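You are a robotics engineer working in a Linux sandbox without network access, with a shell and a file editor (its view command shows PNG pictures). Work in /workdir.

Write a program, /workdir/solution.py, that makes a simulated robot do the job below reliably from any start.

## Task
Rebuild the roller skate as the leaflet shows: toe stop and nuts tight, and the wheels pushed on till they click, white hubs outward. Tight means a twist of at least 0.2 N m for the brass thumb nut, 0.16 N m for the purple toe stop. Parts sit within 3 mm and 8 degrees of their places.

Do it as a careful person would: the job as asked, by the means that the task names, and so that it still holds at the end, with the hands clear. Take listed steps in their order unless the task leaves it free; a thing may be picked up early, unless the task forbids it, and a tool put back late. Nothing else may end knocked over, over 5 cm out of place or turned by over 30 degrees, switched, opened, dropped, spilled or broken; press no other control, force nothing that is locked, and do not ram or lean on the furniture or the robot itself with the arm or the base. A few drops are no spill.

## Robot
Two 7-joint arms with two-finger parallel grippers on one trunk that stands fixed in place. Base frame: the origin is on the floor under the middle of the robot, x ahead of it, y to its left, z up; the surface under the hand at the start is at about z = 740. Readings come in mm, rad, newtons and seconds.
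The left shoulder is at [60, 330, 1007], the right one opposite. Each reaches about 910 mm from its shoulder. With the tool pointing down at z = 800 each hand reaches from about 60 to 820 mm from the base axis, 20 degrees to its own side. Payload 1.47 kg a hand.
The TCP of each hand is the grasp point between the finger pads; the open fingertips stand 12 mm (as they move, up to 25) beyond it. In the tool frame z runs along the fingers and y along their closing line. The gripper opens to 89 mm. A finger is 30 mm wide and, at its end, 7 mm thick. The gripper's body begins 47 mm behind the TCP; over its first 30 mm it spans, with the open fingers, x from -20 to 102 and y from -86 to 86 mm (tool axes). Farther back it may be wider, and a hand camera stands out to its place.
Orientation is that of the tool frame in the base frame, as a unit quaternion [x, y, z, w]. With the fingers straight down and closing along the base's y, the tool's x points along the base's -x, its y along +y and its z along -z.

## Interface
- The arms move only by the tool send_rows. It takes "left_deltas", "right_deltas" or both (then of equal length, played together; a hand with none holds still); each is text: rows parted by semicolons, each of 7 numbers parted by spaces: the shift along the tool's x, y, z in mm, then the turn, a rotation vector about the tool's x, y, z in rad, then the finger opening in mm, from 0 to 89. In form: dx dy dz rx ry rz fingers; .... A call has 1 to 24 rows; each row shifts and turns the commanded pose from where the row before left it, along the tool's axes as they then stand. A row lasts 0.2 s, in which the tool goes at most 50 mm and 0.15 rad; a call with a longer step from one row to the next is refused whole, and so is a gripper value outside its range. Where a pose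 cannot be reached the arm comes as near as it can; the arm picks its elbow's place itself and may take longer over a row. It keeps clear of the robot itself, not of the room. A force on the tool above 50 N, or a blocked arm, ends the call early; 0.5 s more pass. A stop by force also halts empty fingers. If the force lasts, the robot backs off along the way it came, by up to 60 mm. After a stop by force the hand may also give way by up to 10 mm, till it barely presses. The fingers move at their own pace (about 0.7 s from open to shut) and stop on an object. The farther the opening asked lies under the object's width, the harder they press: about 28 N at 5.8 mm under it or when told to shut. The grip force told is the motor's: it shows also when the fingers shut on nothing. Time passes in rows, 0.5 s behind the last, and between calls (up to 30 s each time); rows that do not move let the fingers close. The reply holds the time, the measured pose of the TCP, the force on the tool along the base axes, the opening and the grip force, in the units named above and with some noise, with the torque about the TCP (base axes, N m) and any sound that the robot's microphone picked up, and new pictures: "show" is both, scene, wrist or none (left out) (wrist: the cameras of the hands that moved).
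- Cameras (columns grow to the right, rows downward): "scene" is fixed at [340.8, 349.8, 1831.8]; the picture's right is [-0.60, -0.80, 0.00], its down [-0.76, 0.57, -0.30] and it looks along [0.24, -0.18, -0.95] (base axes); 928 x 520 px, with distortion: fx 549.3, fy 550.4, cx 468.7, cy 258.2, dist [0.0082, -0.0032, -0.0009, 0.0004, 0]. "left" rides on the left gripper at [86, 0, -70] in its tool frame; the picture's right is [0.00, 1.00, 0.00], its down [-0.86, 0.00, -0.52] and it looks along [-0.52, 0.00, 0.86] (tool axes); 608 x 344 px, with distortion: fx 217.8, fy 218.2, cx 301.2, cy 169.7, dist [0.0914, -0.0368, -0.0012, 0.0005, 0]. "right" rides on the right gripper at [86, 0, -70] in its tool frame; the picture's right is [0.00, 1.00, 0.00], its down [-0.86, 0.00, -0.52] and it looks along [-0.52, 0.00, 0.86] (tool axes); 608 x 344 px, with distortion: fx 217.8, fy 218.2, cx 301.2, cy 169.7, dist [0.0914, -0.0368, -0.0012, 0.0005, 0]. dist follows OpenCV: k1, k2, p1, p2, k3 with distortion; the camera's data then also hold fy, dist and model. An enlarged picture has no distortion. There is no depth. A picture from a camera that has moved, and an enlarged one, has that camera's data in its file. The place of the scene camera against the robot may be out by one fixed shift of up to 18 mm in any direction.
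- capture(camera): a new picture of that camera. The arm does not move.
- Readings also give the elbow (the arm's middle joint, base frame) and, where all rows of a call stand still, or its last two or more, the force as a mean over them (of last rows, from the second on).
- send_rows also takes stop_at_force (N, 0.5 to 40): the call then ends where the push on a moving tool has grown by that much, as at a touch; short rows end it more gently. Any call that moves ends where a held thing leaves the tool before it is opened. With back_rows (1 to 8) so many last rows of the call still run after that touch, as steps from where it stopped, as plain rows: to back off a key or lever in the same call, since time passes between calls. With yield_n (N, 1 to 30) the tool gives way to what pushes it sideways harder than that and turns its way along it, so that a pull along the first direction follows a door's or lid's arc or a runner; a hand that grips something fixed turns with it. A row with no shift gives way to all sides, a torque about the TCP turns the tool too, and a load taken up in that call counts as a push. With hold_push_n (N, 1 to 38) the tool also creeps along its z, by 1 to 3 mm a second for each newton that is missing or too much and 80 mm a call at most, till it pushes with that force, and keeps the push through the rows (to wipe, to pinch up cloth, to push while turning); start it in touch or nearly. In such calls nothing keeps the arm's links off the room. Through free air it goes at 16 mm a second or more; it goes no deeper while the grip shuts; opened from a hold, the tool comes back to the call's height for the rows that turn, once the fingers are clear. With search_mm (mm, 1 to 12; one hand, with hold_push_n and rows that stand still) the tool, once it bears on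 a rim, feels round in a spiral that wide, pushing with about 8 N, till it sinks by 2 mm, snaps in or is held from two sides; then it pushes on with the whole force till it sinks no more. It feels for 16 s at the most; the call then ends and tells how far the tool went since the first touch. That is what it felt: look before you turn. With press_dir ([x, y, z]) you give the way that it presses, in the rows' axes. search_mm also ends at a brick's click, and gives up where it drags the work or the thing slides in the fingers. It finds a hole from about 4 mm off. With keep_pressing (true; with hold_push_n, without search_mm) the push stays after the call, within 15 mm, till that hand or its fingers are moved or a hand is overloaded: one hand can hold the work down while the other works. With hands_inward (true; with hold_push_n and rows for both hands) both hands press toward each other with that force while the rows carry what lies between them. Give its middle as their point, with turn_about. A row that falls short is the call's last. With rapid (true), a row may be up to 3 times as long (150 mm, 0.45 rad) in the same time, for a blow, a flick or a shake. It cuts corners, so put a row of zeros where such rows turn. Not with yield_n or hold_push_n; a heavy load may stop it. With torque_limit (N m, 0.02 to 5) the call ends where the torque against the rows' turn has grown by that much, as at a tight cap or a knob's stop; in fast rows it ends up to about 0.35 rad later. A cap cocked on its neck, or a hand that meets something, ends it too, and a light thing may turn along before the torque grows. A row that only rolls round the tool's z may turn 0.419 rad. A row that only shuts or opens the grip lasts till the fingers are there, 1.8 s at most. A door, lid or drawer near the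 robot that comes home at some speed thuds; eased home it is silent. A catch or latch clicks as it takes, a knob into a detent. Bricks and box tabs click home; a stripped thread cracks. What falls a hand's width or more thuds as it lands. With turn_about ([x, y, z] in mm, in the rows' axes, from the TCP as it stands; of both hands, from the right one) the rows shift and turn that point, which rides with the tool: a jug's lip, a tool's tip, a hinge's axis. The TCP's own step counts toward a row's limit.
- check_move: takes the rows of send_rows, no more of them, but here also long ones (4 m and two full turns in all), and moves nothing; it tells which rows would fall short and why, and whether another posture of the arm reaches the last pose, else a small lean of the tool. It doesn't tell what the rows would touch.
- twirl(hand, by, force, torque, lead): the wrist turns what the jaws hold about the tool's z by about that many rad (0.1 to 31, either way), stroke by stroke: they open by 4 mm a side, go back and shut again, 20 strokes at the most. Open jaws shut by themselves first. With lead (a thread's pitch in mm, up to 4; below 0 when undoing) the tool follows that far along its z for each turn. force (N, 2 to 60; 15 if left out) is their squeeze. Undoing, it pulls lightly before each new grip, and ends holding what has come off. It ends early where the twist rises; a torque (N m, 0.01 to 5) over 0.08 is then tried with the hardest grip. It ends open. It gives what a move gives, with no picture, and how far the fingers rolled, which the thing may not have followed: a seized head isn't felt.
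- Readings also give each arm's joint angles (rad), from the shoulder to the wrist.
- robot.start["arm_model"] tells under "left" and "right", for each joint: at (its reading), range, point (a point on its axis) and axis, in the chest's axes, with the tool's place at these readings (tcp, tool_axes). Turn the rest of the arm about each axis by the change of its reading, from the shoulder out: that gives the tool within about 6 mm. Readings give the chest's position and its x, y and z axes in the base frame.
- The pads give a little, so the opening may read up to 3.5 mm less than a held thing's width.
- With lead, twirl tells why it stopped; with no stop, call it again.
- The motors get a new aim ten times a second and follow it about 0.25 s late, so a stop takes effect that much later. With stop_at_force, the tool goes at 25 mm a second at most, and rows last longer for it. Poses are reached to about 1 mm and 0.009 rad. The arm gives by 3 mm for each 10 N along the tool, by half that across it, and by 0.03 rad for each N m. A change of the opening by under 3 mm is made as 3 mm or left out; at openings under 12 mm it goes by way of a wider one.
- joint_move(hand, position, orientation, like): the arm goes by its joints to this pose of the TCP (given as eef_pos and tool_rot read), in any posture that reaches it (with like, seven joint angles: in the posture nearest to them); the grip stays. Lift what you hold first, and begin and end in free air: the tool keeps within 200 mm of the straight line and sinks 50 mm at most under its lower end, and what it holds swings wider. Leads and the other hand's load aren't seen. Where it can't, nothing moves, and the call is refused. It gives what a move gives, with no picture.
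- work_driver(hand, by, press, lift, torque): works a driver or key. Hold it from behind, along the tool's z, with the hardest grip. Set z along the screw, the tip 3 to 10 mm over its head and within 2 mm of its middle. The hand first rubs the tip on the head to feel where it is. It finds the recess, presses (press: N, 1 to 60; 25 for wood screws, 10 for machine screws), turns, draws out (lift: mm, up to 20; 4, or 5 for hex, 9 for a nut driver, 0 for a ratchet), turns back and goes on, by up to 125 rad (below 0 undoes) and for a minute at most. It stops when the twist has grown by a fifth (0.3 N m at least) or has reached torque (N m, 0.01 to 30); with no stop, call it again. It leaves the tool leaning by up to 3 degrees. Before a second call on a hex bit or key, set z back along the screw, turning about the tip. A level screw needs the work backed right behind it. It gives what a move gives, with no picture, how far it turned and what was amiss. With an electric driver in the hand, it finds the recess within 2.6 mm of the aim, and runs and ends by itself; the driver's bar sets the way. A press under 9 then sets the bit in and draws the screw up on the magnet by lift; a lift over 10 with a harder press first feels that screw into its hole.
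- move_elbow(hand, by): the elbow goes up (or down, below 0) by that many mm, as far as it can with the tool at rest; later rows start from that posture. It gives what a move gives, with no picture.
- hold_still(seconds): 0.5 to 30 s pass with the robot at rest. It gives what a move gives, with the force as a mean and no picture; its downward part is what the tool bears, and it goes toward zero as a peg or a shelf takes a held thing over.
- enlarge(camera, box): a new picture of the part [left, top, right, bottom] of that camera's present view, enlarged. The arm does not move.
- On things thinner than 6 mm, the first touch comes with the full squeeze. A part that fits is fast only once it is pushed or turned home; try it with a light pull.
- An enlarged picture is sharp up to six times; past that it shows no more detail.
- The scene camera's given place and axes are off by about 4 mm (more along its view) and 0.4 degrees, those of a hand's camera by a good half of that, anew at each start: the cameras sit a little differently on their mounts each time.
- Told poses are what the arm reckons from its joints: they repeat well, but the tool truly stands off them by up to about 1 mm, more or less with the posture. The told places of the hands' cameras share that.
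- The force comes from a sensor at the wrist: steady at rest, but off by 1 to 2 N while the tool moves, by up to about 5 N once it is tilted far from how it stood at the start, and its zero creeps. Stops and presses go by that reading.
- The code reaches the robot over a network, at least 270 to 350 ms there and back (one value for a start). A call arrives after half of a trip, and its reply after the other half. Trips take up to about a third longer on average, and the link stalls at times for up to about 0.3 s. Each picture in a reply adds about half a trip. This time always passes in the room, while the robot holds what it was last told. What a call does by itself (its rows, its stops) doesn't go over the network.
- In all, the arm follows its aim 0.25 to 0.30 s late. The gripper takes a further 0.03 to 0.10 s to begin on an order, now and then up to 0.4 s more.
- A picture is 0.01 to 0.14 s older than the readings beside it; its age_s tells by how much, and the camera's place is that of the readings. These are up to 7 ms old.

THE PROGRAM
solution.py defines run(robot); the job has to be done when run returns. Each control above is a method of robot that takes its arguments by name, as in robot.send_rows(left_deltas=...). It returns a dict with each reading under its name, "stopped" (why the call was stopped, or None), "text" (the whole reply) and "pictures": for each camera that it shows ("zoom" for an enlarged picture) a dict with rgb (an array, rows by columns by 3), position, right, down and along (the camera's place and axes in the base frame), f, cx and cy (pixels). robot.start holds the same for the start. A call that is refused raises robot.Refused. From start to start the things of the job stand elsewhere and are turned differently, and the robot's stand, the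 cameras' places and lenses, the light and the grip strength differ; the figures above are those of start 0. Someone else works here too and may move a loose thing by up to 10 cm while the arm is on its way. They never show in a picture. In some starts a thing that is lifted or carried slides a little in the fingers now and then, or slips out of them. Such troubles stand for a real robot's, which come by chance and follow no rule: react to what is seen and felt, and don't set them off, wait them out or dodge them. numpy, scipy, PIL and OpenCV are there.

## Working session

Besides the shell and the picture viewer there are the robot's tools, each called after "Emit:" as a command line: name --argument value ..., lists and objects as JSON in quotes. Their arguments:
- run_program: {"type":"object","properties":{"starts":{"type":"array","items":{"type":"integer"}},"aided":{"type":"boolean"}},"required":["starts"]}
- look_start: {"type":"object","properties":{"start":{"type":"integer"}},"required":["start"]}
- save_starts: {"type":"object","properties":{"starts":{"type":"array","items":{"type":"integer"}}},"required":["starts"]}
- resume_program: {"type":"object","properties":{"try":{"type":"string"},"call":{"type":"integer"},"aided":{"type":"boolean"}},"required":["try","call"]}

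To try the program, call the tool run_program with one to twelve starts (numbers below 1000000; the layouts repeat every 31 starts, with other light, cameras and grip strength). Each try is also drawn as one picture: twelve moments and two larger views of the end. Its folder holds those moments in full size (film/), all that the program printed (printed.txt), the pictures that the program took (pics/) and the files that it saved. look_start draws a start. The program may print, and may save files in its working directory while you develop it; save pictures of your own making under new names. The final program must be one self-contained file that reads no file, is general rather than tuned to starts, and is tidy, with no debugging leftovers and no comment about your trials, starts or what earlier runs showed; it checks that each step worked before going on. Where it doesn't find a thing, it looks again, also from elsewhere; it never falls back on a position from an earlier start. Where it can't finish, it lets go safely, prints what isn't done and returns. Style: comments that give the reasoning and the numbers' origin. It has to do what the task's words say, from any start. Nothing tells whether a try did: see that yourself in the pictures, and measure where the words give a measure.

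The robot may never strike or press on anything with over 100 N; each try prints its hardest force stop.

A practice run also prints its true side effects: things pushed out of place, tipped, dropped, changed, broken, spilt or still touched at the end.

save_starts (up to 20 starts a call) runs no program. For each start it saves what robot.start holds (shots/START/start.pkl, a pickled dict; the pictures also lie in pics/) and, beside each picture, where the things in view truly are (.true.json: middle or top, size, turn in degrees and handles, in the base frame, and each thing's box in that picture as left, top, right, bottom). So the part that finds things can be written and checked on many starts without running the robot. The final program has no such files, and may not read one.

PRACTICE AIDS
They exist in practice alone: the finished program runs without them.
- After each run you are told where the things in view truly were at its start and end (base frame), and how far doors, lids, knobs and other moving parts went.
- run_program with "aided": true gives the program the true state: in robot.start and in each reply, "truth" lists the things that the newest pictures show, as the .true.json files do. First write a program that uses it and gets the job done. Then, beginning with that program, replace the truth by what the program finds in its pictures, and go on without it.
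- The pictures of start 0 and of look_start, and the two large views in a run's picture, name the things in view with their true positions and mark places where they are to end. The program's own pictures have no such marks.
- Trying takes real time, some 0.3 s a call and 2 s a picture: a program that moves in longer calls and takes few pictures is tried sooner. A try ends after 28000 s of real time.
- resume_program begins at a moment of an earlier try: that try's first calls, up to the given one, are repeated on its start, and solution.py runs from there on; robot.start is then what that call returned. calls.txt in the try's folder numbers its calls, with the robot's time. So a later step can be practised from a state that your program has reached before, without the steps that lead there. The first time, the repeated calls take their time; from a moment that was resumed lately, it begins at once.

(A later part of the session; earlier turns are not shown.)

View /tmp/a.png

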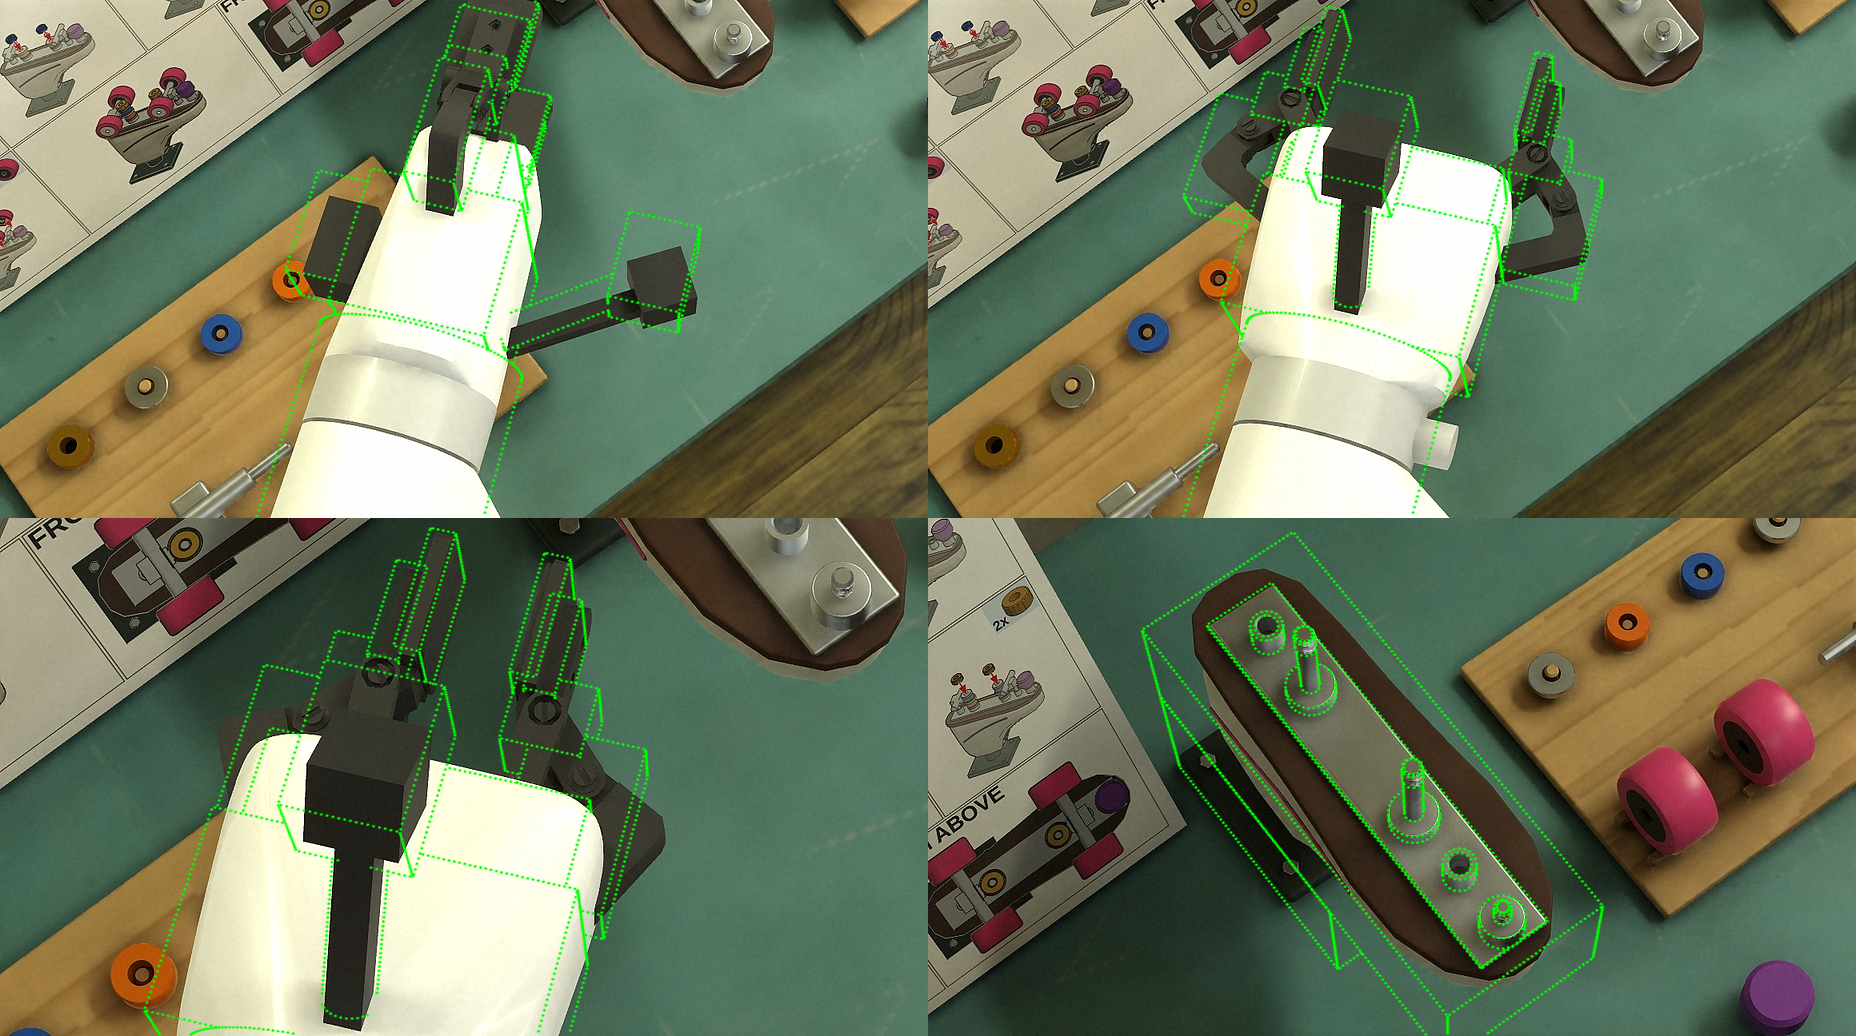

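```bash
cd /workdir; ls; ls dev runs; wc -l dev/*.py; cat dev/geo.py
```

```text
dev
pics
runs
shots
solution.py
start0
dev:
e1.py
e2.py
e3.py
geo.py
lib0.py
meas.py
models.py
sheet.py
t1.py
tri.py

runs:
002_start1
003_start0
004_start0
005_start0
006_start0
   18 dev/e1.py
   38 dev/e2.py
   40 dev/e3.py
  317 dev/geo.py
   86 dev/lib0.py
   71 dev/meas.py
  202 dev/models.py
   13 dev/sheet.py
   20 dev/t1.py
   16 dev/tri.py
  821 total
import math

import cv2
import numpy as np
from scipy.spatial.transform import Rotation

X, Y, Z = np.eye(3)
rad = math.radians


# ---------------------------------------------------------------- geometry
# A pose is a 4 x 4 matrix; lengths are mm, angles rad.

def unit(v):
    v = np.asarray(v, float)
    return v / np.maximum(np.linalg.norm(v, axis=-1, keepdims=True), 1e-9)


def spin(rotvec):
    return cv2.Rodrigues(np.asarray(rotvec, float))[0]


def rotvec_of(R):
    return Rotation.from_matrix(R).as_rotvec()


def pose(p=(0, 0, 0), R=None):
    T = np.eye(4)
    T[:3, 3] = p
    if R is not None:
        T[:3, :3] = R
    return T


def inverse(T):
    return pose(-T[:3, :3].T @ T[:3, 3], T[:3, :3].T)


def apply(T, points):
    return np.asarray(points, float) @ T[:3, :3].T + T[:3, 3]


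def shifted(T, by):
    return pose(T[:3, 3] + by, T[:3, :3])


def turned(T, rotvec, about):
    """The pose T after a turn about an axis through the point `about`."""
    R = spin(rotvec)
    return pose(about + R @ (T[:3, 3] - about), R @ T[:3, :3])


def frame(axis):
    """Some rotation whose z is `axis`."""
    z = unit(axis)
    y = unit(np.cross(z, X if abs(z[0]) < 0.9 else -Z))
    return np.c_[np.cross(y, z), y, z]


def bearing(v):
    return math.atan2(v[1], v[0])


def wrap(angle):
    return (angle + math.pi) % (2 * math.pi) - math.pi


class Solid:
    """A box, or a cylinder along its own z, by its pose and half sizes."""

    def __init__(self, T, half, is_round, drawn=True):
        self.T, self.half, self.is_round, self.drawn = T, np.array(half, float), is_round, drawn

    def moved(self, T):
        return Solid(T @ self.T, self.half, self.is_round, self.drawn)

    def local(self, points):
        return (points - self.T[:3, 3]) @ self.T[:3, :3]

    def distance(self, points):
        q = np.abs(self.local(points))
        if self.is_round:
            q = np.stack([np.hypot(q[..., 0], q[..., 1]), q[..., 2]], -1) - self.half[1:]
        else:
            q = q - self.half
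        return np.linalg.norm(np.maximum(q, 0), axis=-1) + np.minimum(q.max(-1), 0)

    def hides(self, eye, points):
        """Which points it hides; it is shrunk a little so as not to hide its own outline."""
        o, d, half = self.local(eye), self.local(points) - self.local(eye), self.half - 0.15
        d[np.abs(d) < 1e-9] = 1e-9
        a, b = (-half - o) / d, (half - o) / d
        enter, leave = np.minimum(a, b).max(1), np.maximum(a, b).min(1)
        if self.is_round:
            dd = d[:, 0] ** 2 + d[:, 1] ** 2
            mid = -(d[:, :2] @ o[:2]) / dd
            chord = np.sqrt(np.maximum(mid ** 2 - (o[:2] @ o[:2] - half[0] ** 2) / dd, 0))
            enter, leave = np.maximum(enter, mid - chord), np.minimum(leave, mid + chord)
        return (enter < leave) & (enter < 1) & (leave > 0)

    def edges(self, eye, step):
        """Its rims and outline as seen from `eye`: a list of (points, tangents)."""
        c, R, h = self.T[:3, 3], self.T[:3, :3], self.half
        if self.is_round:
            ends = [c - h[2] * R[:, 2], c + h[2] * R[:, 2]]
            found = [circle(end, R, h[0], step) for end in ends]
            e = self.local(eye)
            if math.hypot(e[0], e[1]) > 1.05 * h[0]:
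                for side in (-1, 1):
                    a = bearing(e) + side * math.acos(h[0] / math.hypot(e[0], e[1]))
                    out = h[0] * (R[:, 0] * math.cos(a) + R[:, 1] * math.sin(a))
                    found.append(line(ends[0] + out, ends[1] + out, step))
            return found
        arms = (R * h).T
        return [line(mid - arms[i], mid + arms[i], step) for i in range(3)
                for mid in (c + s * arms[i - 1] + t * arms[i - 2] for s in (-1, 1) for t in (-1, 1))]


def rod(radius, start, end, drawn=True):
    start, end = np.array(start, float), np.array(end, float)
    return Solid(pose((start + end) / 2, frame(end - start)),
                 [radius, radius, np.linalg.norm(end - start) / 2], True, drawn)


def post(radius, z0, z1, x=0.0, y=0.0, drawn=True):
    return rod(radius, (x, y, z0), (x, y, z1), drawn)


def box(xs, ys, zs, drawn=True):
    spans = np.array([xs, ys, zs], float)
    return Solid(pose(spans.mean(1)), np.abs(spans[:, 1] - spans[:, 0]) / 2, False, drawn)


def circle(centre, R, radius, step):
    a = np.linspace(0, 2 * math.pi, max(12, int(2 * math.pi * radius / step)), endpoint=False)[:, None]
    return (centre + radius * (np.cos(a) * R[:, 0] + np.sin(a) * R[:, 1]),
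            np.cos(a) * R[:, 1] - np.sin(a) * R[:, 0])


def line(a, b, step):
    n = max(1, int(np.linalg.norm(b - a) / step))
    return a + (np.arange(n)[:, None] + 0.5) / n * (b - a), np.tile(unit(b - a), (n, 1))


class Shape:
    """A thing's solids, and level circles (x, y, z, radius) on them: holes, hubs, chamfers."""

    def __init__(self, solids, circles=()):
        self.solids, self.circles = list(solids), list(circles)

    def placed(self, T):
        return [s.moved(T) for s in self.solids]

    def edges(self, T, eye, step, screens=()):
        """Points and tangents of the edges that `eye` sees with the thing at T, past the solids `screens`."""
        solids = self.placed(T)
        found = [e for s in solids if s.drawn for e in s.edges(eye, step)]
        found += [circle(apply(T, c[:3]), T[:3, :3], c[3], step) for c in self.circles]
        points, tangents = (np.concatenate(part) for part in zip(*found))
        seen = np.ones(len(points), bool)
        for s in solids + list(screens):
            seen &= ~s.hides(eye, points)
        return points[seen], tangents[seen]


# ---------------------------------------------------------------- pictures

class View:
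    """A picture with its camera; `screens` are solids known to stand in it (the fingers)."""

    def __init__(self, picture, shift=0.0, screens=()):
        self.rgb = np.asarray(picture['rgb'])
        self.eye = np.array(picture['position'], float) + shift
        self.axes = unit([picture['right'], picture['down'], picture['along']])
        self.f = np.array([picture['f'], picture.get('fy', picture['f'])])
        self.centre = np.array([picture['cx'], picture['cy']])
        self.dist = np.array(picture.get('dist', np.zeros(5)), float)
        self.size = np.array(self.rgb.shape[1::-1])
        self.screens = list(screens)
        self._slopes = None

    def project(self, points):
        v = (np.asarray(points, float) - self.eye) @ self.axes.T
        depth = np.maximum(v[..., 2], 1.0)
        x, y = v[..., 0] / depth, v[..., 1] / depth
        k1, k2, p1, p2, _ = self.dist
        r2 = np.minimum(x * x + y * y, 3.0)  # the lens model folds back beyond the picture's corners
        k = 1 + k1 * r2 + k2 * r2 * r2
        u = np.stack([x * k + 2 * p1 * x * y + p2 * (r2 + 2 * x * x),
                      y * k + 2 * p2 * x * y + p1 * (r2 + 2 * y * y)], -1)
        return u * self.f + self.centre

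    def inside(self, uv, margin=1):
        return ((uv >= margin) & (uv <= self.size - 1 - margin)).all(-1)

    def ray(self, uv):
        aim = (np.asarray(uv, float) - self.centre) / self.f
        v = aim.copy()
        for _ in range(12):  # undo the distortion by iteration
            d = np.concatenate([v, np.ones(v.shape[:-1] + (1,))], -1) @ self.axes
            v = v + aim - (self.project(self.eye + 100 * d) - self.centre) / self.f
        return unit(d)

    def on_level(self, uv, z):
        d = self.ray(uv)
        return self.eye + d * (z - self.eye[2]) / np.minimum(d[..., 2:], -1e-3)

    def pixel_size(self, point):
        return max((point - self.eye) @ self.axes[2], 20.0) / self.f[0]

    @property
    def slopes(self):
        """Each colour's slope along columns and rows, in units of the picture's own grain."""
        if self._slopes is None:
            image = cv2.GaussianBlur(np.log(self.rgb.astype(np.float32) + 30), (0, 0), 0.9)
            gx, gy = cv2.Sobel(image, -1, 1, 0), cv2.Sobel(image, -1, 0, 1)
            grain = np.clip(np.percentile(np.sqrt((gx ** 2 + gy ** 2).sum(2)), 35), 0.03, 0.09)
            self._slopes = gx / np.float32(grain), gy / np.float32(grain)
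        return self._slopes

    def outline(self, shape, T, screens=(), spacing=3.0):
        """The shape's visible edges: their points in space and in the picture, and their normals there."""
        step = spacing * self.pixel_size(T[:3, 3])
        points, tangents = shape.edges(T, self.eye, step, self.screens + list(screens))
        uv = self.project(points)
        along = unit(self.project(points + 0.05 * tangents) - uv)
        return points, uv, np.c_[-along[:, 1], along[:, 0]]

    def edge_peaks(self, uv, normals, reach):
        """Where edges cross each normal within `reach` pixels, and how clear they are (0 to 1)."""
        offsets = np.arange(-reach - 1, reach + 1.1, 0.5)
        at = (uv[:, None] + offsets[:, None] * normals[:, None]).astype(np.float32)
        gx, gy = (cv2.remap(g, at[..., 0], at[..., 1], cv2.INTER_LINEAR) for g in self.slopes)
        nx, ny = normals[:, 0, None, None], normals[:, 1, None, None]
        across = np.linalg.norm(gx * nx + gy * ny, axis=2)
        lengthwise = np.linalg.norm(gx * ny - gy * nx, axis=2)
        before, here, after = across[:, :-4], across[:, 2:-2], across[:, 4:]
        peak = (here >= across[:, 1:-3]) & (here > across[:, 3:-1])
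        between = np.clip((after - before) / np.maximum(2 * (2 * here - before - after), 1e-6), -0.5, 0.5)
        excess = np.maximum(here - 1.5 * lengthwise[:, 2:-2] - 0.7, 0)
        return offsets[2:-2] + between, peak * excess / (excess + 1.5)


def edge_misfits(view, shape, T, screens, reach):
    """For each edge point of the shape, the likeliest edge of the picture within `reach` pixels."""
    points, uv, normals = view.outline(shape, T, screens)
    keep = view.inside(uv, 3)
    points, uv, normals = points[keep], uv[keep], normals[keep]
    if not len(points):
        return points, normals, np.zeros(0), np.zeros(0)
    offsets, clear = view.edge_peaks(uv, normals, math.ceil(reach))
    weights = clear * np.exp(-2 * (offsets / reach) ** 2)
    best = np.arange(len(uv)), weights.argmax(1)
    return points, normals, offsets[best], weights[best]


def support(shape, T, views, screens=()):
    """How well the pictures bear out the shape at T: 0 for no edge in place, near 1 for all of them."""
    weights = np.concatenate([edge_misfits(v, shape, T, screens, 2.5)[3] for v in views])
    return float(weights.sum() / max(len(weights), 40))


def fit(shape, guess, views, leeway, screens=(), reach=8.0, axes=None):
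    """Pulls the shape's edges onto those of the pictures and returns its pose.

    leeway: how far the guess may be off, as three shifts and three turns along `axes` (else the base's).
    """
    basis = np.kron(np.eye(2), np.eye(3) if axes is None else axes)
    stiffness = basis @ np.diag(1 / np.square(leeway)) @ basis.T
    T = guess
    for reach in np.r_[np.geomspace(reach, 2.5, 6), 2.5, 2.5]:
        lhs = stiffness.copy()
        rhs = -stiffness @ np.r_[T[:3, 3] - guess[:3, 3], rotvec_of(T[:3, :3] @ guess[:3, :3].T)]
        for view in views:
            points, normals, offsets, weights = edge_misfits(view, shape, T, screens, reach)
            uv = view.project(points)
            push = np.stack([((view.project(points + 0.01 * a) - uv) * normals).sum(1) / 0.01 for a in (X, Y, Z)], 1)
            J = np.c_[push, np.cross(points - T[:3, 3], push)]
            weights = weights / 8  # neighbouring points share their errors
            lhs += J.T @ (J * weights[:, None])
            rhs += J.T @ (weights * offsets)
        step = np.linalg.solve(lhs, rhs)
        T = shifted(turned(T, step[3:], T[:3, 3]), step[:3])
    return T


def search(shape, guess, view, reach, screens=(), across=Z, count=1):
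    """Slides the shape's outline over the picture, up to `reach` mm; returns the best (score, pose) pairs.

    The poses are shifted in the plane whose normal is `across`. Edges score by their direction alone,
    so that clutter averages out and faint steel edges count like strong ones.
    """
    _, uv, normals = view.outline(shape, guess, screens, 2.0)
    if len(uv) < 12:
        return []
    span = int(min(reach / view.pixel_size(guess[:3, 3]), 400)) + 1
    low = np.floor(uv.min(0)).astype(int)
    size = np.ceil(uv.max(0)).astype(int) - low + 1
    if size.max() > 1500:
        return []
    template = np.zeros((size[1], size[0], 2), np.float32)
    cells = np.rint(uv - low).astype(int)
    np.add.at(template, (cells[:, 1], cells[:, 0]),
              np.c_[normals[:, 0] ** 2 - normals[:, 1] ** 2, 2 * normals[:, 0] * normals[:, 1]] / len(uv))
    gx, gy = view.slopes
    xx, yy, xy = (gx * gx).sum(2), (gy * gy).sum(2), (gx * gy).sum(2)
    field = cv2.GaussianBlur(np.dstack([xx - yy, 2 * xy]) / (xx + yy + 4)[..., None], (0, 0), 1.2)
    move = np.float32([[1, 0, span - low[0]], [0, 1, span - low[1]]])
    scores = cv2.matchTemplate(cv2.warpAffine(field, move, tuple(int(n) for n in size + 2 * span)),
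                               template, cv2.TM_CCORR)
    found, middle = [], view.project(guess[:3, 3])
    for _ in range(count):
        _, score, _, at = cv2.minMaxLoc(scores)
        d = view.ray(middle + at - span)
        found.append((score, pose(view.eye + d * ((guess[:3, 3] - view.eye) @ across) / (d @ across), guess[:3, :3])))
        cv2.circle(scores, at, max(3, int(3 / view.pixel_size(guess[:3, 3]))), -1.0, -1)
    return found
```

```bash
cd /workdir; cat dev/models.py; cat dev/lib0.py; cat dev/meas.py; cat dev/t1.py
```

```text
# ---------------------------------------------------------------- the kit
# Sizes are those of the kit's parts, measured with the hand cameras.

TABLE_Z = 740.0     # the task's height of the top; every grip and fit measures its own heights
PLATE_HEIGHT = 160.0
BOARD_THICKNESS = 10.0

# Skate frame: the middle of the plate's top between the kingpins, x toward the heel, z up.
KINGPIN_X = {'front': -42.0, 'rear': 42.0}
SEAT_TOP, KINGPIN_TOP = 8.0, 58.0
STUD_X, BOSS_TOP, STUD_TOP = -111.0, 14.0, 26.0


def skate_shape():
    solids = [box((-121, 103), (-19.6, 19.6), (-3, 0)),
              post(10.7, 0, BOSS_TOP - 0.4, STUD_X), post(4, BOSS_TOP, STUD_TOP - 1.3, STUD_X),
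              post(3, BOSS_TOP, STUD_TOP, STUD_X, drawn=False),
              # sole, boot and stand matter only as things to keep clear of
              box((-130, 122), (-46, 46), (-75, -4), False), box((-30, 122), (-46, 46), (-160, -75), False)]
    circles = [(STUD_X, 0, STUD_TOP, 3.0)]
    for x in KINGPIN_X.values():
        cup = x + math.copysign(36, x)
        solids += [post(12.2, 0, SEAT_TOP - 0.5, x), post(4.55, SEAT_TOP, 46, x),
                   post(4.87, 46, KINGPIN_TOP - 1.3, x), post(4, 46, KINGPIN_TOP, x, drawn=False),
                   post(8, 0, 13.8, cup)]
        circles += [(x, 0, KINGPIN_TOP, 4.0), (cup, 0, 13.8, 5.7)]
    return Shape(solids, circles)


SKATE = skate_shape()


class Kind:
    """One sort of part. `width` is what the fingers span; `face` is a radius on which its colour shows."""

    def __init__(self, name, shape, width, height, colour, face):
        self.name, self.shape, self.width, self.height = name, shape, width, height
        self.colour, self.face = colour, face


def ring(name, radius, hole, height, colour):
    shape = Shape([post(radius, -height / 2, height / 2)], [(0, 0, s * height / 2, hole) for s in (-1, 1)])
    return Kind(name, shape, 2 * radius, height, colour, (radius + hole) / 2)


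# Round parts have their origin in the middle and z along the hole: up on the skate, or outward for a wheel.
WASHER = ring('steel washer', 13.3, 5.2, 5.0, 'steel')
ORANGE = ring('orange cushion', 12.2, 5.25, 12.0, 'orange')
BLUE = ring('blue cushion', 12.25, 5.25, 11.0, 'blue')
NUT = ring('brass thumb nut', 13.0, 5.0, 11.0, 'brass')
TOE_STOP = Kind('toe stop', Shape([post(19, -15, 11.7), post(16, 0, 15, drawn=False)], [(0, 0, 14.8, 16)]),
                38.0, 30.0, 'purple', 12.0)
WHEEL = Kind('wheel', Shape([post(26.9, -13, 13), post(25.3, -14.9, 14.9, drawn=False)],
                            [(0, 0, z, r) for z in (-14.9, 14.9) for r in (25.3, 16.7)] + [(0, 0, -14.9, 5.7)]),
             54.0, 30.0, 'pink', 21.0)

# Truck frame: the middle of its ring, x toward the pivot, y along the axle.
AXLE_X, AXLE_Z, TUBE_END, AXLE_END = 24.0, 12.0, 36.0, 64.0
TRUCK = Kind('truck', Shape([post(14.65, -3, 3),
                             rod(6.85, (AXLE_X, -TUBE_END, AXLE_Z), (AXLE_X, TUBE_END, AXLE_Z)),
                             rod(3.9, (AXLE_X, -AXLE_END, AXLE_Z), (AXLE_X, AXLE_END, AXLE_Z)),
                             box((22, 41), (-11, 11), (-2, 14), False), box((13, 24), (-8, 8), (-3, 4), False),
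                             post(4, -28, 0, 36, drawn=False)], [(0, 0, s, 5.5) for s in (-3, 3)]),
             14.0, 6.0, 'steel', 10.0)


def board_layout(side):
    """The parts on a board and the board itself, from its top under the blue cushion, x away from the wheels.

    side: +1 where the nut lies toward +y, -1 for the mirror image. Washers and the truck stand on raised pegs.
    """
    parts = [(kind, pose((0, side * y, z))) for kind, y, z in
             ((WASHER, -110, 10.5), (ORANGE, -55, 6), (BLUE, 0, 5.5), (WASHER, 55, 10.5), (NUT, 113, 5.5))]
    parts.append((TRUCK, pose((-117, side * 68, 28))))
    parts += [(WHEEL, pose((-105, side * y, 30), frame(side * Y))) for y in (-113, -45)]
    solids = [box((-148, 38.5), (side * -143, side * 153), (-BOARD_THICKNESS, 0)),
              post(10, 0, 25, -117, side * 68, drawn=False)]
    return parts, Shape(solids)


# ---------------------------------------------------------------- the hand
# Tool frame. The figures are the task's, with the outline filled in from pictures of the hand.

CAMERA_AT = np.array([86.0, 0.0, -70.0])
OPEN = 89.0


def fingertip(gap):
    """How far the fingertips stand beyond the TCP: they swing on 55 mm links, from 12 mm (open) to 25."""
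    return math.sqrt(55 ** 2 - (gap / 2 - 9) ** 2) - 30


def finger_solids(gap, pad=0.0):
    g, tip = gap / 2, fingertip(gap)
    return [box((-half - pad, half + pad), (s * (g + y0 - pad), s * (g + y1 + pad)), (tip + z0, tip + z1 + pad))
            for s in (-1, 1) for half, y0, y1, z0, z1 in
            ((15, 0, 7.5, -38, 0), (15, 5, 14, -42, -12), (12, 2, 25, -57, -36), (10, 10, 42, -100, -50))]


HAND_BODY = [box((-20, 20), (-45, 45), (-77, -47)), box((-32, 32), (-50, 50), (-135, -77)),
             post(44, -290, -135), box((-62, -30), (-18, 18), (-118, -72)),
             box((72, 103), (-15, 15), (-97, -58)), rod(7, (30, 0, -120), (86, 0, -80))]


def pads_shape(gap):
    """The fingertips as the hand's own camera sees them: a rubber pad on a plate."""
    g, tip = gap / 2, fingertip(gap)
    return Shape([box((-15, 15), (s * (g + y0), s * (g + y1)), (tip - 70, tip + z1))
                  for s in (-1, 1) for y0, y1, z1 in ((0, 2, -0.6), (2.2, 7.6, -0.15))])


def skin(solids, step):
    """Points spread over the surfaces of solids, their edges included."""
    points = []
    for s in solids:
        axes = [np.linspace(-h, h, max(2, math.ceil(2 * h / step) + 1)) for h in s.half]
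        grid = np.stack(np.meshgrid(*axes), -1).reshape(-1, 3)
        grid = grid[(np.abs(grid) > s.half - 1e-6).any(1)]
        if s.is_round:  # squeeze the square section into a round one
            grid[:, :2] = unit(grid[:, :2]) * np.abs(grid[:, :2]).max(1, keepdims=True)
        points.append(apply(s.T, grid))
    return np.concatenate(points)


# ---------------------------------------------------------------- finding things

# Hue from and to (degrees), saturation from and to, brightness from and to.
COLOURS = {'pink': (325, 363, 0.45, 1, 0.15, 1), 'purple': (268, 322, 0.3, 1, 0.1, 1),
           'blue': (195, 250, 0.3, 1, 0.1, 1), 'orange': (12, 30, 0.7, 1, 0.25, 1),
           'brass': (31, 62, 0.72, 1, 0.1, 1), 'steel': (0, 360, 0, 0.52, 0.15, 1),
           'wood': (26, 46, 0.4, 0.85, 0.2, 1), 'table': (110, 190, 0.12, 1, 0.1, 1),
           'sole': (-15, 29, 0.22, 0.7, 0.08, 0.5)}


def has_colour(rgb, name):
    hsv = cv2.cvtColor(np.atleast_2d(rgb).reshape(1, -1, 3).astype(np.float32) / 255, cv2.COLOR_RGB2HSV)
    h, s, v = hsv[0].T
    h0, h1, s0, s1, v0, v1 = COLOURS[name]
    return (((h - h0) % 360 <= h1 - h0) & (s >= s0) & (s <= s1) & (v >= v0) & (v <= v1)).reshape(np.shape(rgb)[:-1])


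def colours_at(view, points):
    """The picture's colours where these points are; black outside it."""
    uv = view.project(points).astype(np.float32)
    flat = uv.reshape(-1, uv.shape[-2], 2) if uv.ndim > 2 else uv[None]
    return cv2.remap(view.rgb, flat[..., 0], flat[..., 1], cv2.INTER_LINEAR).reshape(uv.shape[:-1] + (3,))


def blobs(view, colour, z, least, most):
    """Patches of a colour whose area at the height z lies between the two (mm²): their middles at that height."""
    mask = cv2.morphologyEx(has_colour(view.rgb, colour).astype(np.uint8), cv2.MORPH_CLOSE, np.ones((3, 3)))
    _, _, stats, middles = cv2.connectedComponentsWithStats(mask)
    found = [(stat[cv2.CC_STAT_AREA], view.on_level(uv, z)) for stat, uv in zip(stats[1:], middles[1:]) if stat[4] > 4]
    found = [(area * view.pixel_size(p) ** 2, p) for area, p in found if np.hypot(*p[:2]) < 1150]
    return [p for area, p in sorted(found, key=lambda f: -f[0]) if least < area < most]


def spot_skate(view):
    """The best match for a steel strip on a brown sole, as (score, pose); toe and heel may be swapped."""
    cell, z = 3.0, TABLE_Z + PLATE_HEIGHT
    xs, ys = np.arange(-50, 1100, cell), np.arange(-1050, 1050, cell)
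    level = colours_at(view, np.stack(np.broadcast_arrays(xs[:, None], ys, z), -1))
    sole = has_colour(level, 'sole').astype(np.float32)
    steel = has_colour(level, 'steel').astype(np.float32)
    u = np.arange(-44, 45) * cell
    best = (0.0, None)
    for yaw in np.radians(np.arange(0, 180, 5)):
        along = np.abs(u[:, None] * math.cos(yaw) + u * math.sin(yaw))
        across = u * math.cos(yaw) - u[:, None] * math.sin(yaw)

        def share(image, mask):
            return cv2.filter2D(image, -1, (mask / mask.sum()).astype(np.float32))
        flanks = [share(sole, (along < 90) & (np.abs(across - s * 28) < 6)) for s in (-1, 1)]
        strip = (along < 108) & (np.abs(across) < 15)
        ends = share(sole, (np.abs(along - 118) < 7) & (np.abs(across) < 22))
        score = np.sqrt(np.maximum(flanks[0] * flanks[1], 0)) * share(steel * (1 - sole), strip) * (0.7 + 0.3 * ends)
        _, top, _, (j, i) = cv2.minMaxLoc(score)
        if top > best[0]:
            best = (top, pose((xs[i], ys[j], z), spin(yaw * Z)))
    return best


def spot_boards(view):
    """Boards in a picture as (score, pose, side): from each blue patch, the turn that puts the rest in place."""
    z = TABLE_Z + BOARD_THICKNESS
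    yaws = np.radians(np.arange(0, 360, 2))
    turns = Rotation.from_rotvec(yaws[:, None] * Z).as_matrix()
    patch = np.array([(x, y, 0) for x in (-8, 0, 8) for y in (-8, 0, 8)])
    signs = [('pink', 0.25, patch + (-105, -113, 35)), ('pink', 0.25, patch + (-105, -45, 35)),
             ('orange', 0.25, patch + (0, -55, 12)),
             ('wood', 0.25, np.array([(x, y, 0) for x in (-45, 28) for y in (-125, -60, 20, 85, 140)]))]
    found = []
    for blue in blobs(view, 'blue', z + BLUE.height, 150, 900)[:8]:
        origin = np.r_[blue[:2], z]
        for side in (-1, 1):
            score = sum(weight * has_colour(colours_at(view, origin + (points * (1, side, 1)) @ turns.transpose(0, 2, 1)),
                                            colour).mean(1) for colour, weight, points in signs)
            score = sum(np.roll(score, k) for k in range(-2, 3)) / 5
            found.append((float(score.max()), pose(origin, turns[score.argmax()]), side))
    return sorted((f for f in found if f[0] > 0.55), key=lambda f: -f[0])
import math
import numpy as np
import cv2
from scipy.spatial.transform import Rotation as Rot
np.set_printoptions(precision=2, suppress=True, linewidth=160)

def down_rot(yaw, tilt=0.0):
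    c, s = math.cos(yaw), math.sin(yaw)
    R = np.array([[c, s, 0], [s, -c, 0], [0, 0, -1.0]])
    return R @ Rot.from_rotvec([0, tilt, 0]).as_matrix()

class Kin:
    def __init__(self, start, hand):
        m = start['arm_model'][hand]
        A = np.array(start['chest axes']).T; o = np.array(start['chest position'])
        self.q0 = np.array(m['at']); self.lo, self.hi = np.array(m['range']).T
        self.pt = np.array(m['point']) @ A.T + o
        self.ax = np.array(m['axis']) @ A.T
        self.ax /= np.linalg.norm(self.ax, axis=1)[:, None]
        self.tcp = A @ np.array(m['tcp']) + o
        self.R0 = Rot.from_matrix(A @ np.array(m['tool_axes']).T).as_matrix()
    def fk(self, q):
        R = np.eye(3); t = np.zeros(3); pts = []; axs = []
        Rs = Rot.from_rotvec(self.ax * (np.asarray(q) - self.q0)[:, None]).as_matrix()
        for i in range(7):
            pts.append(R @ self.pt[i] + t); axs.append(R @ self.ax[i])
            t = t + R @ (self.pt[i] - Rs[i] @ self.pt[i]); R = R @ Rs[i]
        return R @ self.tcp + t, R @ self.R0, np.array(pts), np.array(axs)
    def ik(self, p, R, q, n=60):
        q = np.array(q, float)
        for _ in range(n):
            p1, R1, pts, axs = self.fk(q)
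            e = np.r_[(p - p1) / 300, Rot.from_matrix(R @ R1.T).as_rotvec()]
            if np.abs(e).max() < 3e-4: break
            J = np.r_[np.cross(axs, p1 - pts).T / 300, axs.T]
            dq = J.T @ np.linalg.solve(J @ J.T + 1e-3 * np.eye(6), e)
            q = np.clip(q + dq * min(1, .4 / np.abs(dq).max()), self.lo, self.hi)
        return q, np.linalg.norm(e[:3]) * 300, np.linalg.norm(e[3:])

class Hand:
    def __init__(self, robot, name):
        self.robot, self.name = robot, name
        self.kin = Kin(robot.start, name) if 'arm_model' in robot.start else None
        self.read(robot.start); self.grip = 89.0
    def read(self, r):
        n = self.name; self.last = r
        self.p = np.array(r[n + '_eef_pos']); self.R = Rot.from_quat(r[n + '_tool_rot']).as_matrix()
        self.q = np.array(r[n + '_joint angles']); self.gap = r[n + '_finger_gap']; self.F = np.array(r[n + '_wrist_force'])
        return r
    def send(self, rows, **kw):
        txt = '; '.join(' '.join('%.5f' % v for v in r) for r in rows)
        return self.read(self.robot.send_rows(**{self.name + '_deltas': txt}, **kw))
    def rows_to(self, p, R, step=40, rstep=.14, turn=None):
        rv = Rot.from_matrix(R @ self.R.T).as_rotvec() if turn is None else turn
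        n = max(1, int(math.ceil(max(np.linalg.norm(p - self.p) / step, np.linalg.norm(rv) / rstep))))
        rows = []; Rc = self.R
        for i in range(n):
            rows.append(np.r_[Rc.T @ (p - self.p) / n, Rc.T @ rv / n, self.grip])
            Rc = Rot.from_rotvec(rv / n).as_matrix() @ Rc
        return rows
    def go(self, p, R=None, step=40, turn=None, **kw):
        p = np.array(p, float); R = self.R if R is None else R
        rows = self.rows_to(p, R, step, turn=turn)
        for i in range(0, len(rows), 24):
            r = self.send(rows[i:i + 24], **kw)
            if r['stopped']: print('STOP', r['stopped']); break
        print('go', self.name, p, 'err', self.p - p, Rot.from_matrix(self.R @ R.T).as_rotvec() * 1000, 'q', self.q, 'F', self.F, 't', r['time'])
        return r
    def jgo(self, p, R, like=None):
        kw = {} if like is None else {'like': [float(v) for v in like]}
        r = self.read(self.robot.joint_move(hand=self.name, position=[float(v) for v in p], orientation=[float(v) for v in Rot.from_matrix(R).as_quat()], **kw))
        print('jgo', self.name, p, 'err', self.p - p, Rot.from_matrix(self.R @ R.T).as_rotvec() * 1000, 'q', self.q, 't', r['time'])
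        return r
    def fingers(self, g):
        self.grip = g
        return self.send([[0, 0, 0, 0, 0, 0, g]])
    def zoom(self, P, half_w):
        c = self.p + self.R @ np.array([86, 0, -70.])
        ax = self.R @ np.array([[0, 1, 0], [-.857, 0, -.515], [-.515, 0, .857]]).T
        v = (np.array(P) - c) @ ax
        u = np.array([301.2, 169.7]) + 218 * v[:2] / v[2]
        w = half_w * 218 / v[2]; h = w * 344 / 608
        box = [int(max(0, u[0] - w)), int(max(0, u[1] - h)), int(min(607, u[0] + w)), int(min(343, u[1] + h))]
        r = self.robot.enlarge(camera=self.name, box=box)
        print('zoom', P, box, r['text'])
        return r['pictures']['zoom']
import sys,json,glob; sys.path.insert(0,'/workdir/dev')
from geo import *
from PIL import Image
np.set_printoptions(precision=2, suppress=True, linewidth=160)
def pic(f):
    c=json.load(open(f.replace('.png','.json'))); c['rgb']=np.array(Image.open(f).convert('RGB')); return c
def draw(view, items, up=1):
    im=cv2.resize(view.rgb,None,fx=up,fy=up,interpolation=cv2.INTER_CUBIC).copy()
    for it in items:
        _,uv,n=view.outline(it[0],it[1],it[2] if len(it)>2 else (),spacing=5/up)
        for u in uv[view.inside(uv)]:
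            cv2.circle(im,tuple(int(round(a*16)) for a in ((u+.5)*up-.5)),12,(0,255,0),-1,cv2.LINE_AA,4)
    return im
def tile(ims,cols,out='/tmp/a.png'):
    h=max(i.shape[0] for i in ims); w=max(i.shape[1] for i in ims)
    W=np.zeros((h*((len(ims)+cols-1)//cols),w*cols,3),np.uint8)
    for j,i in enumerate(ims): W[j//cols*h:j//cols*h+i.shape[0],j%cols*w:j%cols*w+i.shape[1]]=i
    Image.fromarray(W).save(out)
def tool_axes(p):
    r,d,a=(np.array(p[k]) for k in('right','down','along'))
    return np.c_[-.857*d-.515*a, r, -.515*d+.857*a]

def ext(gap): return 55*math.sqrt(1-(0.645-(89-gap)/110)**2)-42.04
def fing(T,gap):
    g=gap/2; e=ext(gap); out=[]
    for s in (-1,1):
        out+= [box((-17,17),(s*(g-1),s*(g+9)),(-30+e,14+e)).moved(T), box((-17,17),(s*g,s*(g+16)),(-50+e,2+e)).moved(T), box((-17,17),(s*g,s*(g+42)),(-80,-28+e)).moved(T)]
    return out
def mkview(f,he=(-1.78,.64,-1.,-1.73,-2.86,-4.44),gap=89):
    p=pic(f); A=tool_axes(p); T=pose(np.array(p['position'])-A@[86,0,-70],A)
    v=View(p,A@np.array(he[:3]),fing(T,gap)); v.axes=v.axes@spin(A@np.array(he[3:])/1000).T; v.T=T
    return v
def pfit(build, par, free, views, reaches=(8,6,4,3,2,2,2), vs=0.5, sig=2.0):
    """build(par)->(shape,T). free params fitted together with a shift of each view."""
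    par=dict(par); par0=dict(par); sh=np.zeros((len(views),3)); eye0=[v.eye.copy() for v in views]
    for reach in reaches:
        rows=[];rhs=[];W=[]
        shape,T=build(par)
        for j,v in enumerate(views):
            step=3*v.pixel_size(T[:3,3])
            def alle(shape,T,cnt=None):
                return [e for s in shape.placed(T) if s.drawn for e in s.edges(v.eye,step)]+[circle(apply(T,c[:3]),T[:3,:3],c[3],step) for c in shape.circles]
            E=alle(shape,T); pts=np.concatenate([e[0] for e in E]); tan=np.concatenate([e[1] for e in E]); eid=np.concatenate([[i]*len(e[0]) for i,e in enumerate(E)])
            seen=np.ones(len(pts),bool)
            for s in shape.placed(T)+v.screens: seen&=~s.hides(v.eye,pts)
            uv=v.project(pts); seen&=v.inside(uv,4)
            pts,tan,uv,eid=pts[seen],tan[seen],uv[seen],eid[seen]
            al=unit(v.project(pts+.05*tan)-uv); n=np.c_[-al[:,1],al[:,0]]
            off,cl=v.edge_peaks(uv,n,reach); w=cl*np.exp(-2*(off/reach)**2); b=np.arange(len(uv)),w.argmax(1); off,w=off[b],w[b]
            J=np.zeros((len(pts),len(free)+3*len(views)))
            for i,k in enumerate(free):
                p2=dict(par); h=.02; p2[k]+=h; E2=alle(*build(p2))
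                for e in np.unique(eid):
                    m=eid==e
                    if len(E2)!=len(E): continue
                    q,t=E2[e]; 
                    if len(q)!=len(E[e][0]):
                        p2[k]-=2*h; E3=alle(*build(p2)); p2[k]+=2*h; q=2*E[e][0]-E3[e][0] if len(E3[e][0])==len(E[e][0]) else q
                    if len(q)==len(E[e][0]): d=((pts[m][:,None]-E[e][0][None])**2).sum(2).argmin(1); J[m,i]=((v.project(q[d])-uv[m])*n[m]).sum(1)/h
            for a in range(3): J[:,len(free)+3*j+a]=((v.project(pts-.01*np.eye(3)[a])-uv)*n).sum(1)/.01
            rows.append(J);rhs.append(off);W.append(w/8)
        J=np.concatenate(rows);r=np.concatenate(rhs);w=np.concatenate(W)
        pr=np.r_[[1/sig**2]*len(free),[1/vs**2]*sh.size]; cur=np.r_[[par[k]-par0[k] for k in free],sh.ravel()]
        H=J.T@(J*w[:,None])+np.diag(pr)
        d=np.linalg.solve(H,J.T@(w*r)-pr*cur)
        for i,k in enumerate(free): par[k]+=d[i]
        sh+=d[len(free):].reshape(-1,3)
        for v,e,s in zip(views,eye0,sh): v.eye=e+s
    sd=np.sqrt(np.diag(np.linalg.inv(H)))
    print(' '.join(f'{k}={par[k]:.2f}(±{sd[i]:.2f})' for i,k in enumerate(free))); print('view shifts',sh.round(2).tolist(),'support',w.mean()*8)
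    return par
exec(open('/workdir/dev/meas.py').read()); exec(open('/workdir/dev/models.py').read())
import pickle,time
for i in range(20):
    s=pickle.load(open(f'/workdir/shots/{i}/start.pkl','rb')); out=[]; t0=time.time()
    for c in ('scene','left','right'):
        v=View(s['pictures'][c]); sc,T=spot_skate(v)
        out.append(f"{c[0]}: {sc:.2f} "+(f"{T[0,3]:.0f},{T[1,3]:.0f},{math.degrees(bearing(T[:3,0])):.0f}" if T is not None else '')+' B'+' '.join(f"[{a:.2f} {T[0,3]:.0f},{T[1,3]:.0f},{math.degrees(bearing(T[:3,0])):.0f},{sd}]" for a,T,sd in spot_boards(v))+' P'+' '.join(f'{p[0]:.0f},{p[1]:.0f}' for p in blobs(v,'purple',760,600,2500)))
    print(i,' | '.join(out))
print(time.time()-t0)
v=View(pic('/workdir/runs/003_start0/pics/007_zoom.png')); S0=pose((717.6,109.4,900.3))
sc,T=search(SKATE,S0,v,25)[0]; T=fit(SKATE,T,[v],[9,9,9,1e-4,1e-4,1e-4]); off=S0[:3,3]-T[:3,3]; print(sc,off)
ims=[]
for k,roll,g in (('043',90,89),('046',0,89),('048',0,26)):
    v=View(pic(f'/workdir/runs/006_start0/pics/{k}_zoom.png'),off); c,s=math.cos(rad(-50)),math.sin(rad(-50))
    R=np.array([[c,s,0],[s,-c,0],[0,0,-1]])@spin([0,rad(85),0])@spin([0,0,rad(roll)])
    ims.append(draw(v,[(Shape(HAND_BODY+finger_solids(g)),pose((600,250,1100),R))]))
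v=View(pic('/workdir/runs/003_start0/pics/007_zoom.png'),off); sk=skate_shape()
for q in sk.solids: q.drawn=True
ims.append(draw(v,[(sk,S0)]))
tile(ims,2)
```

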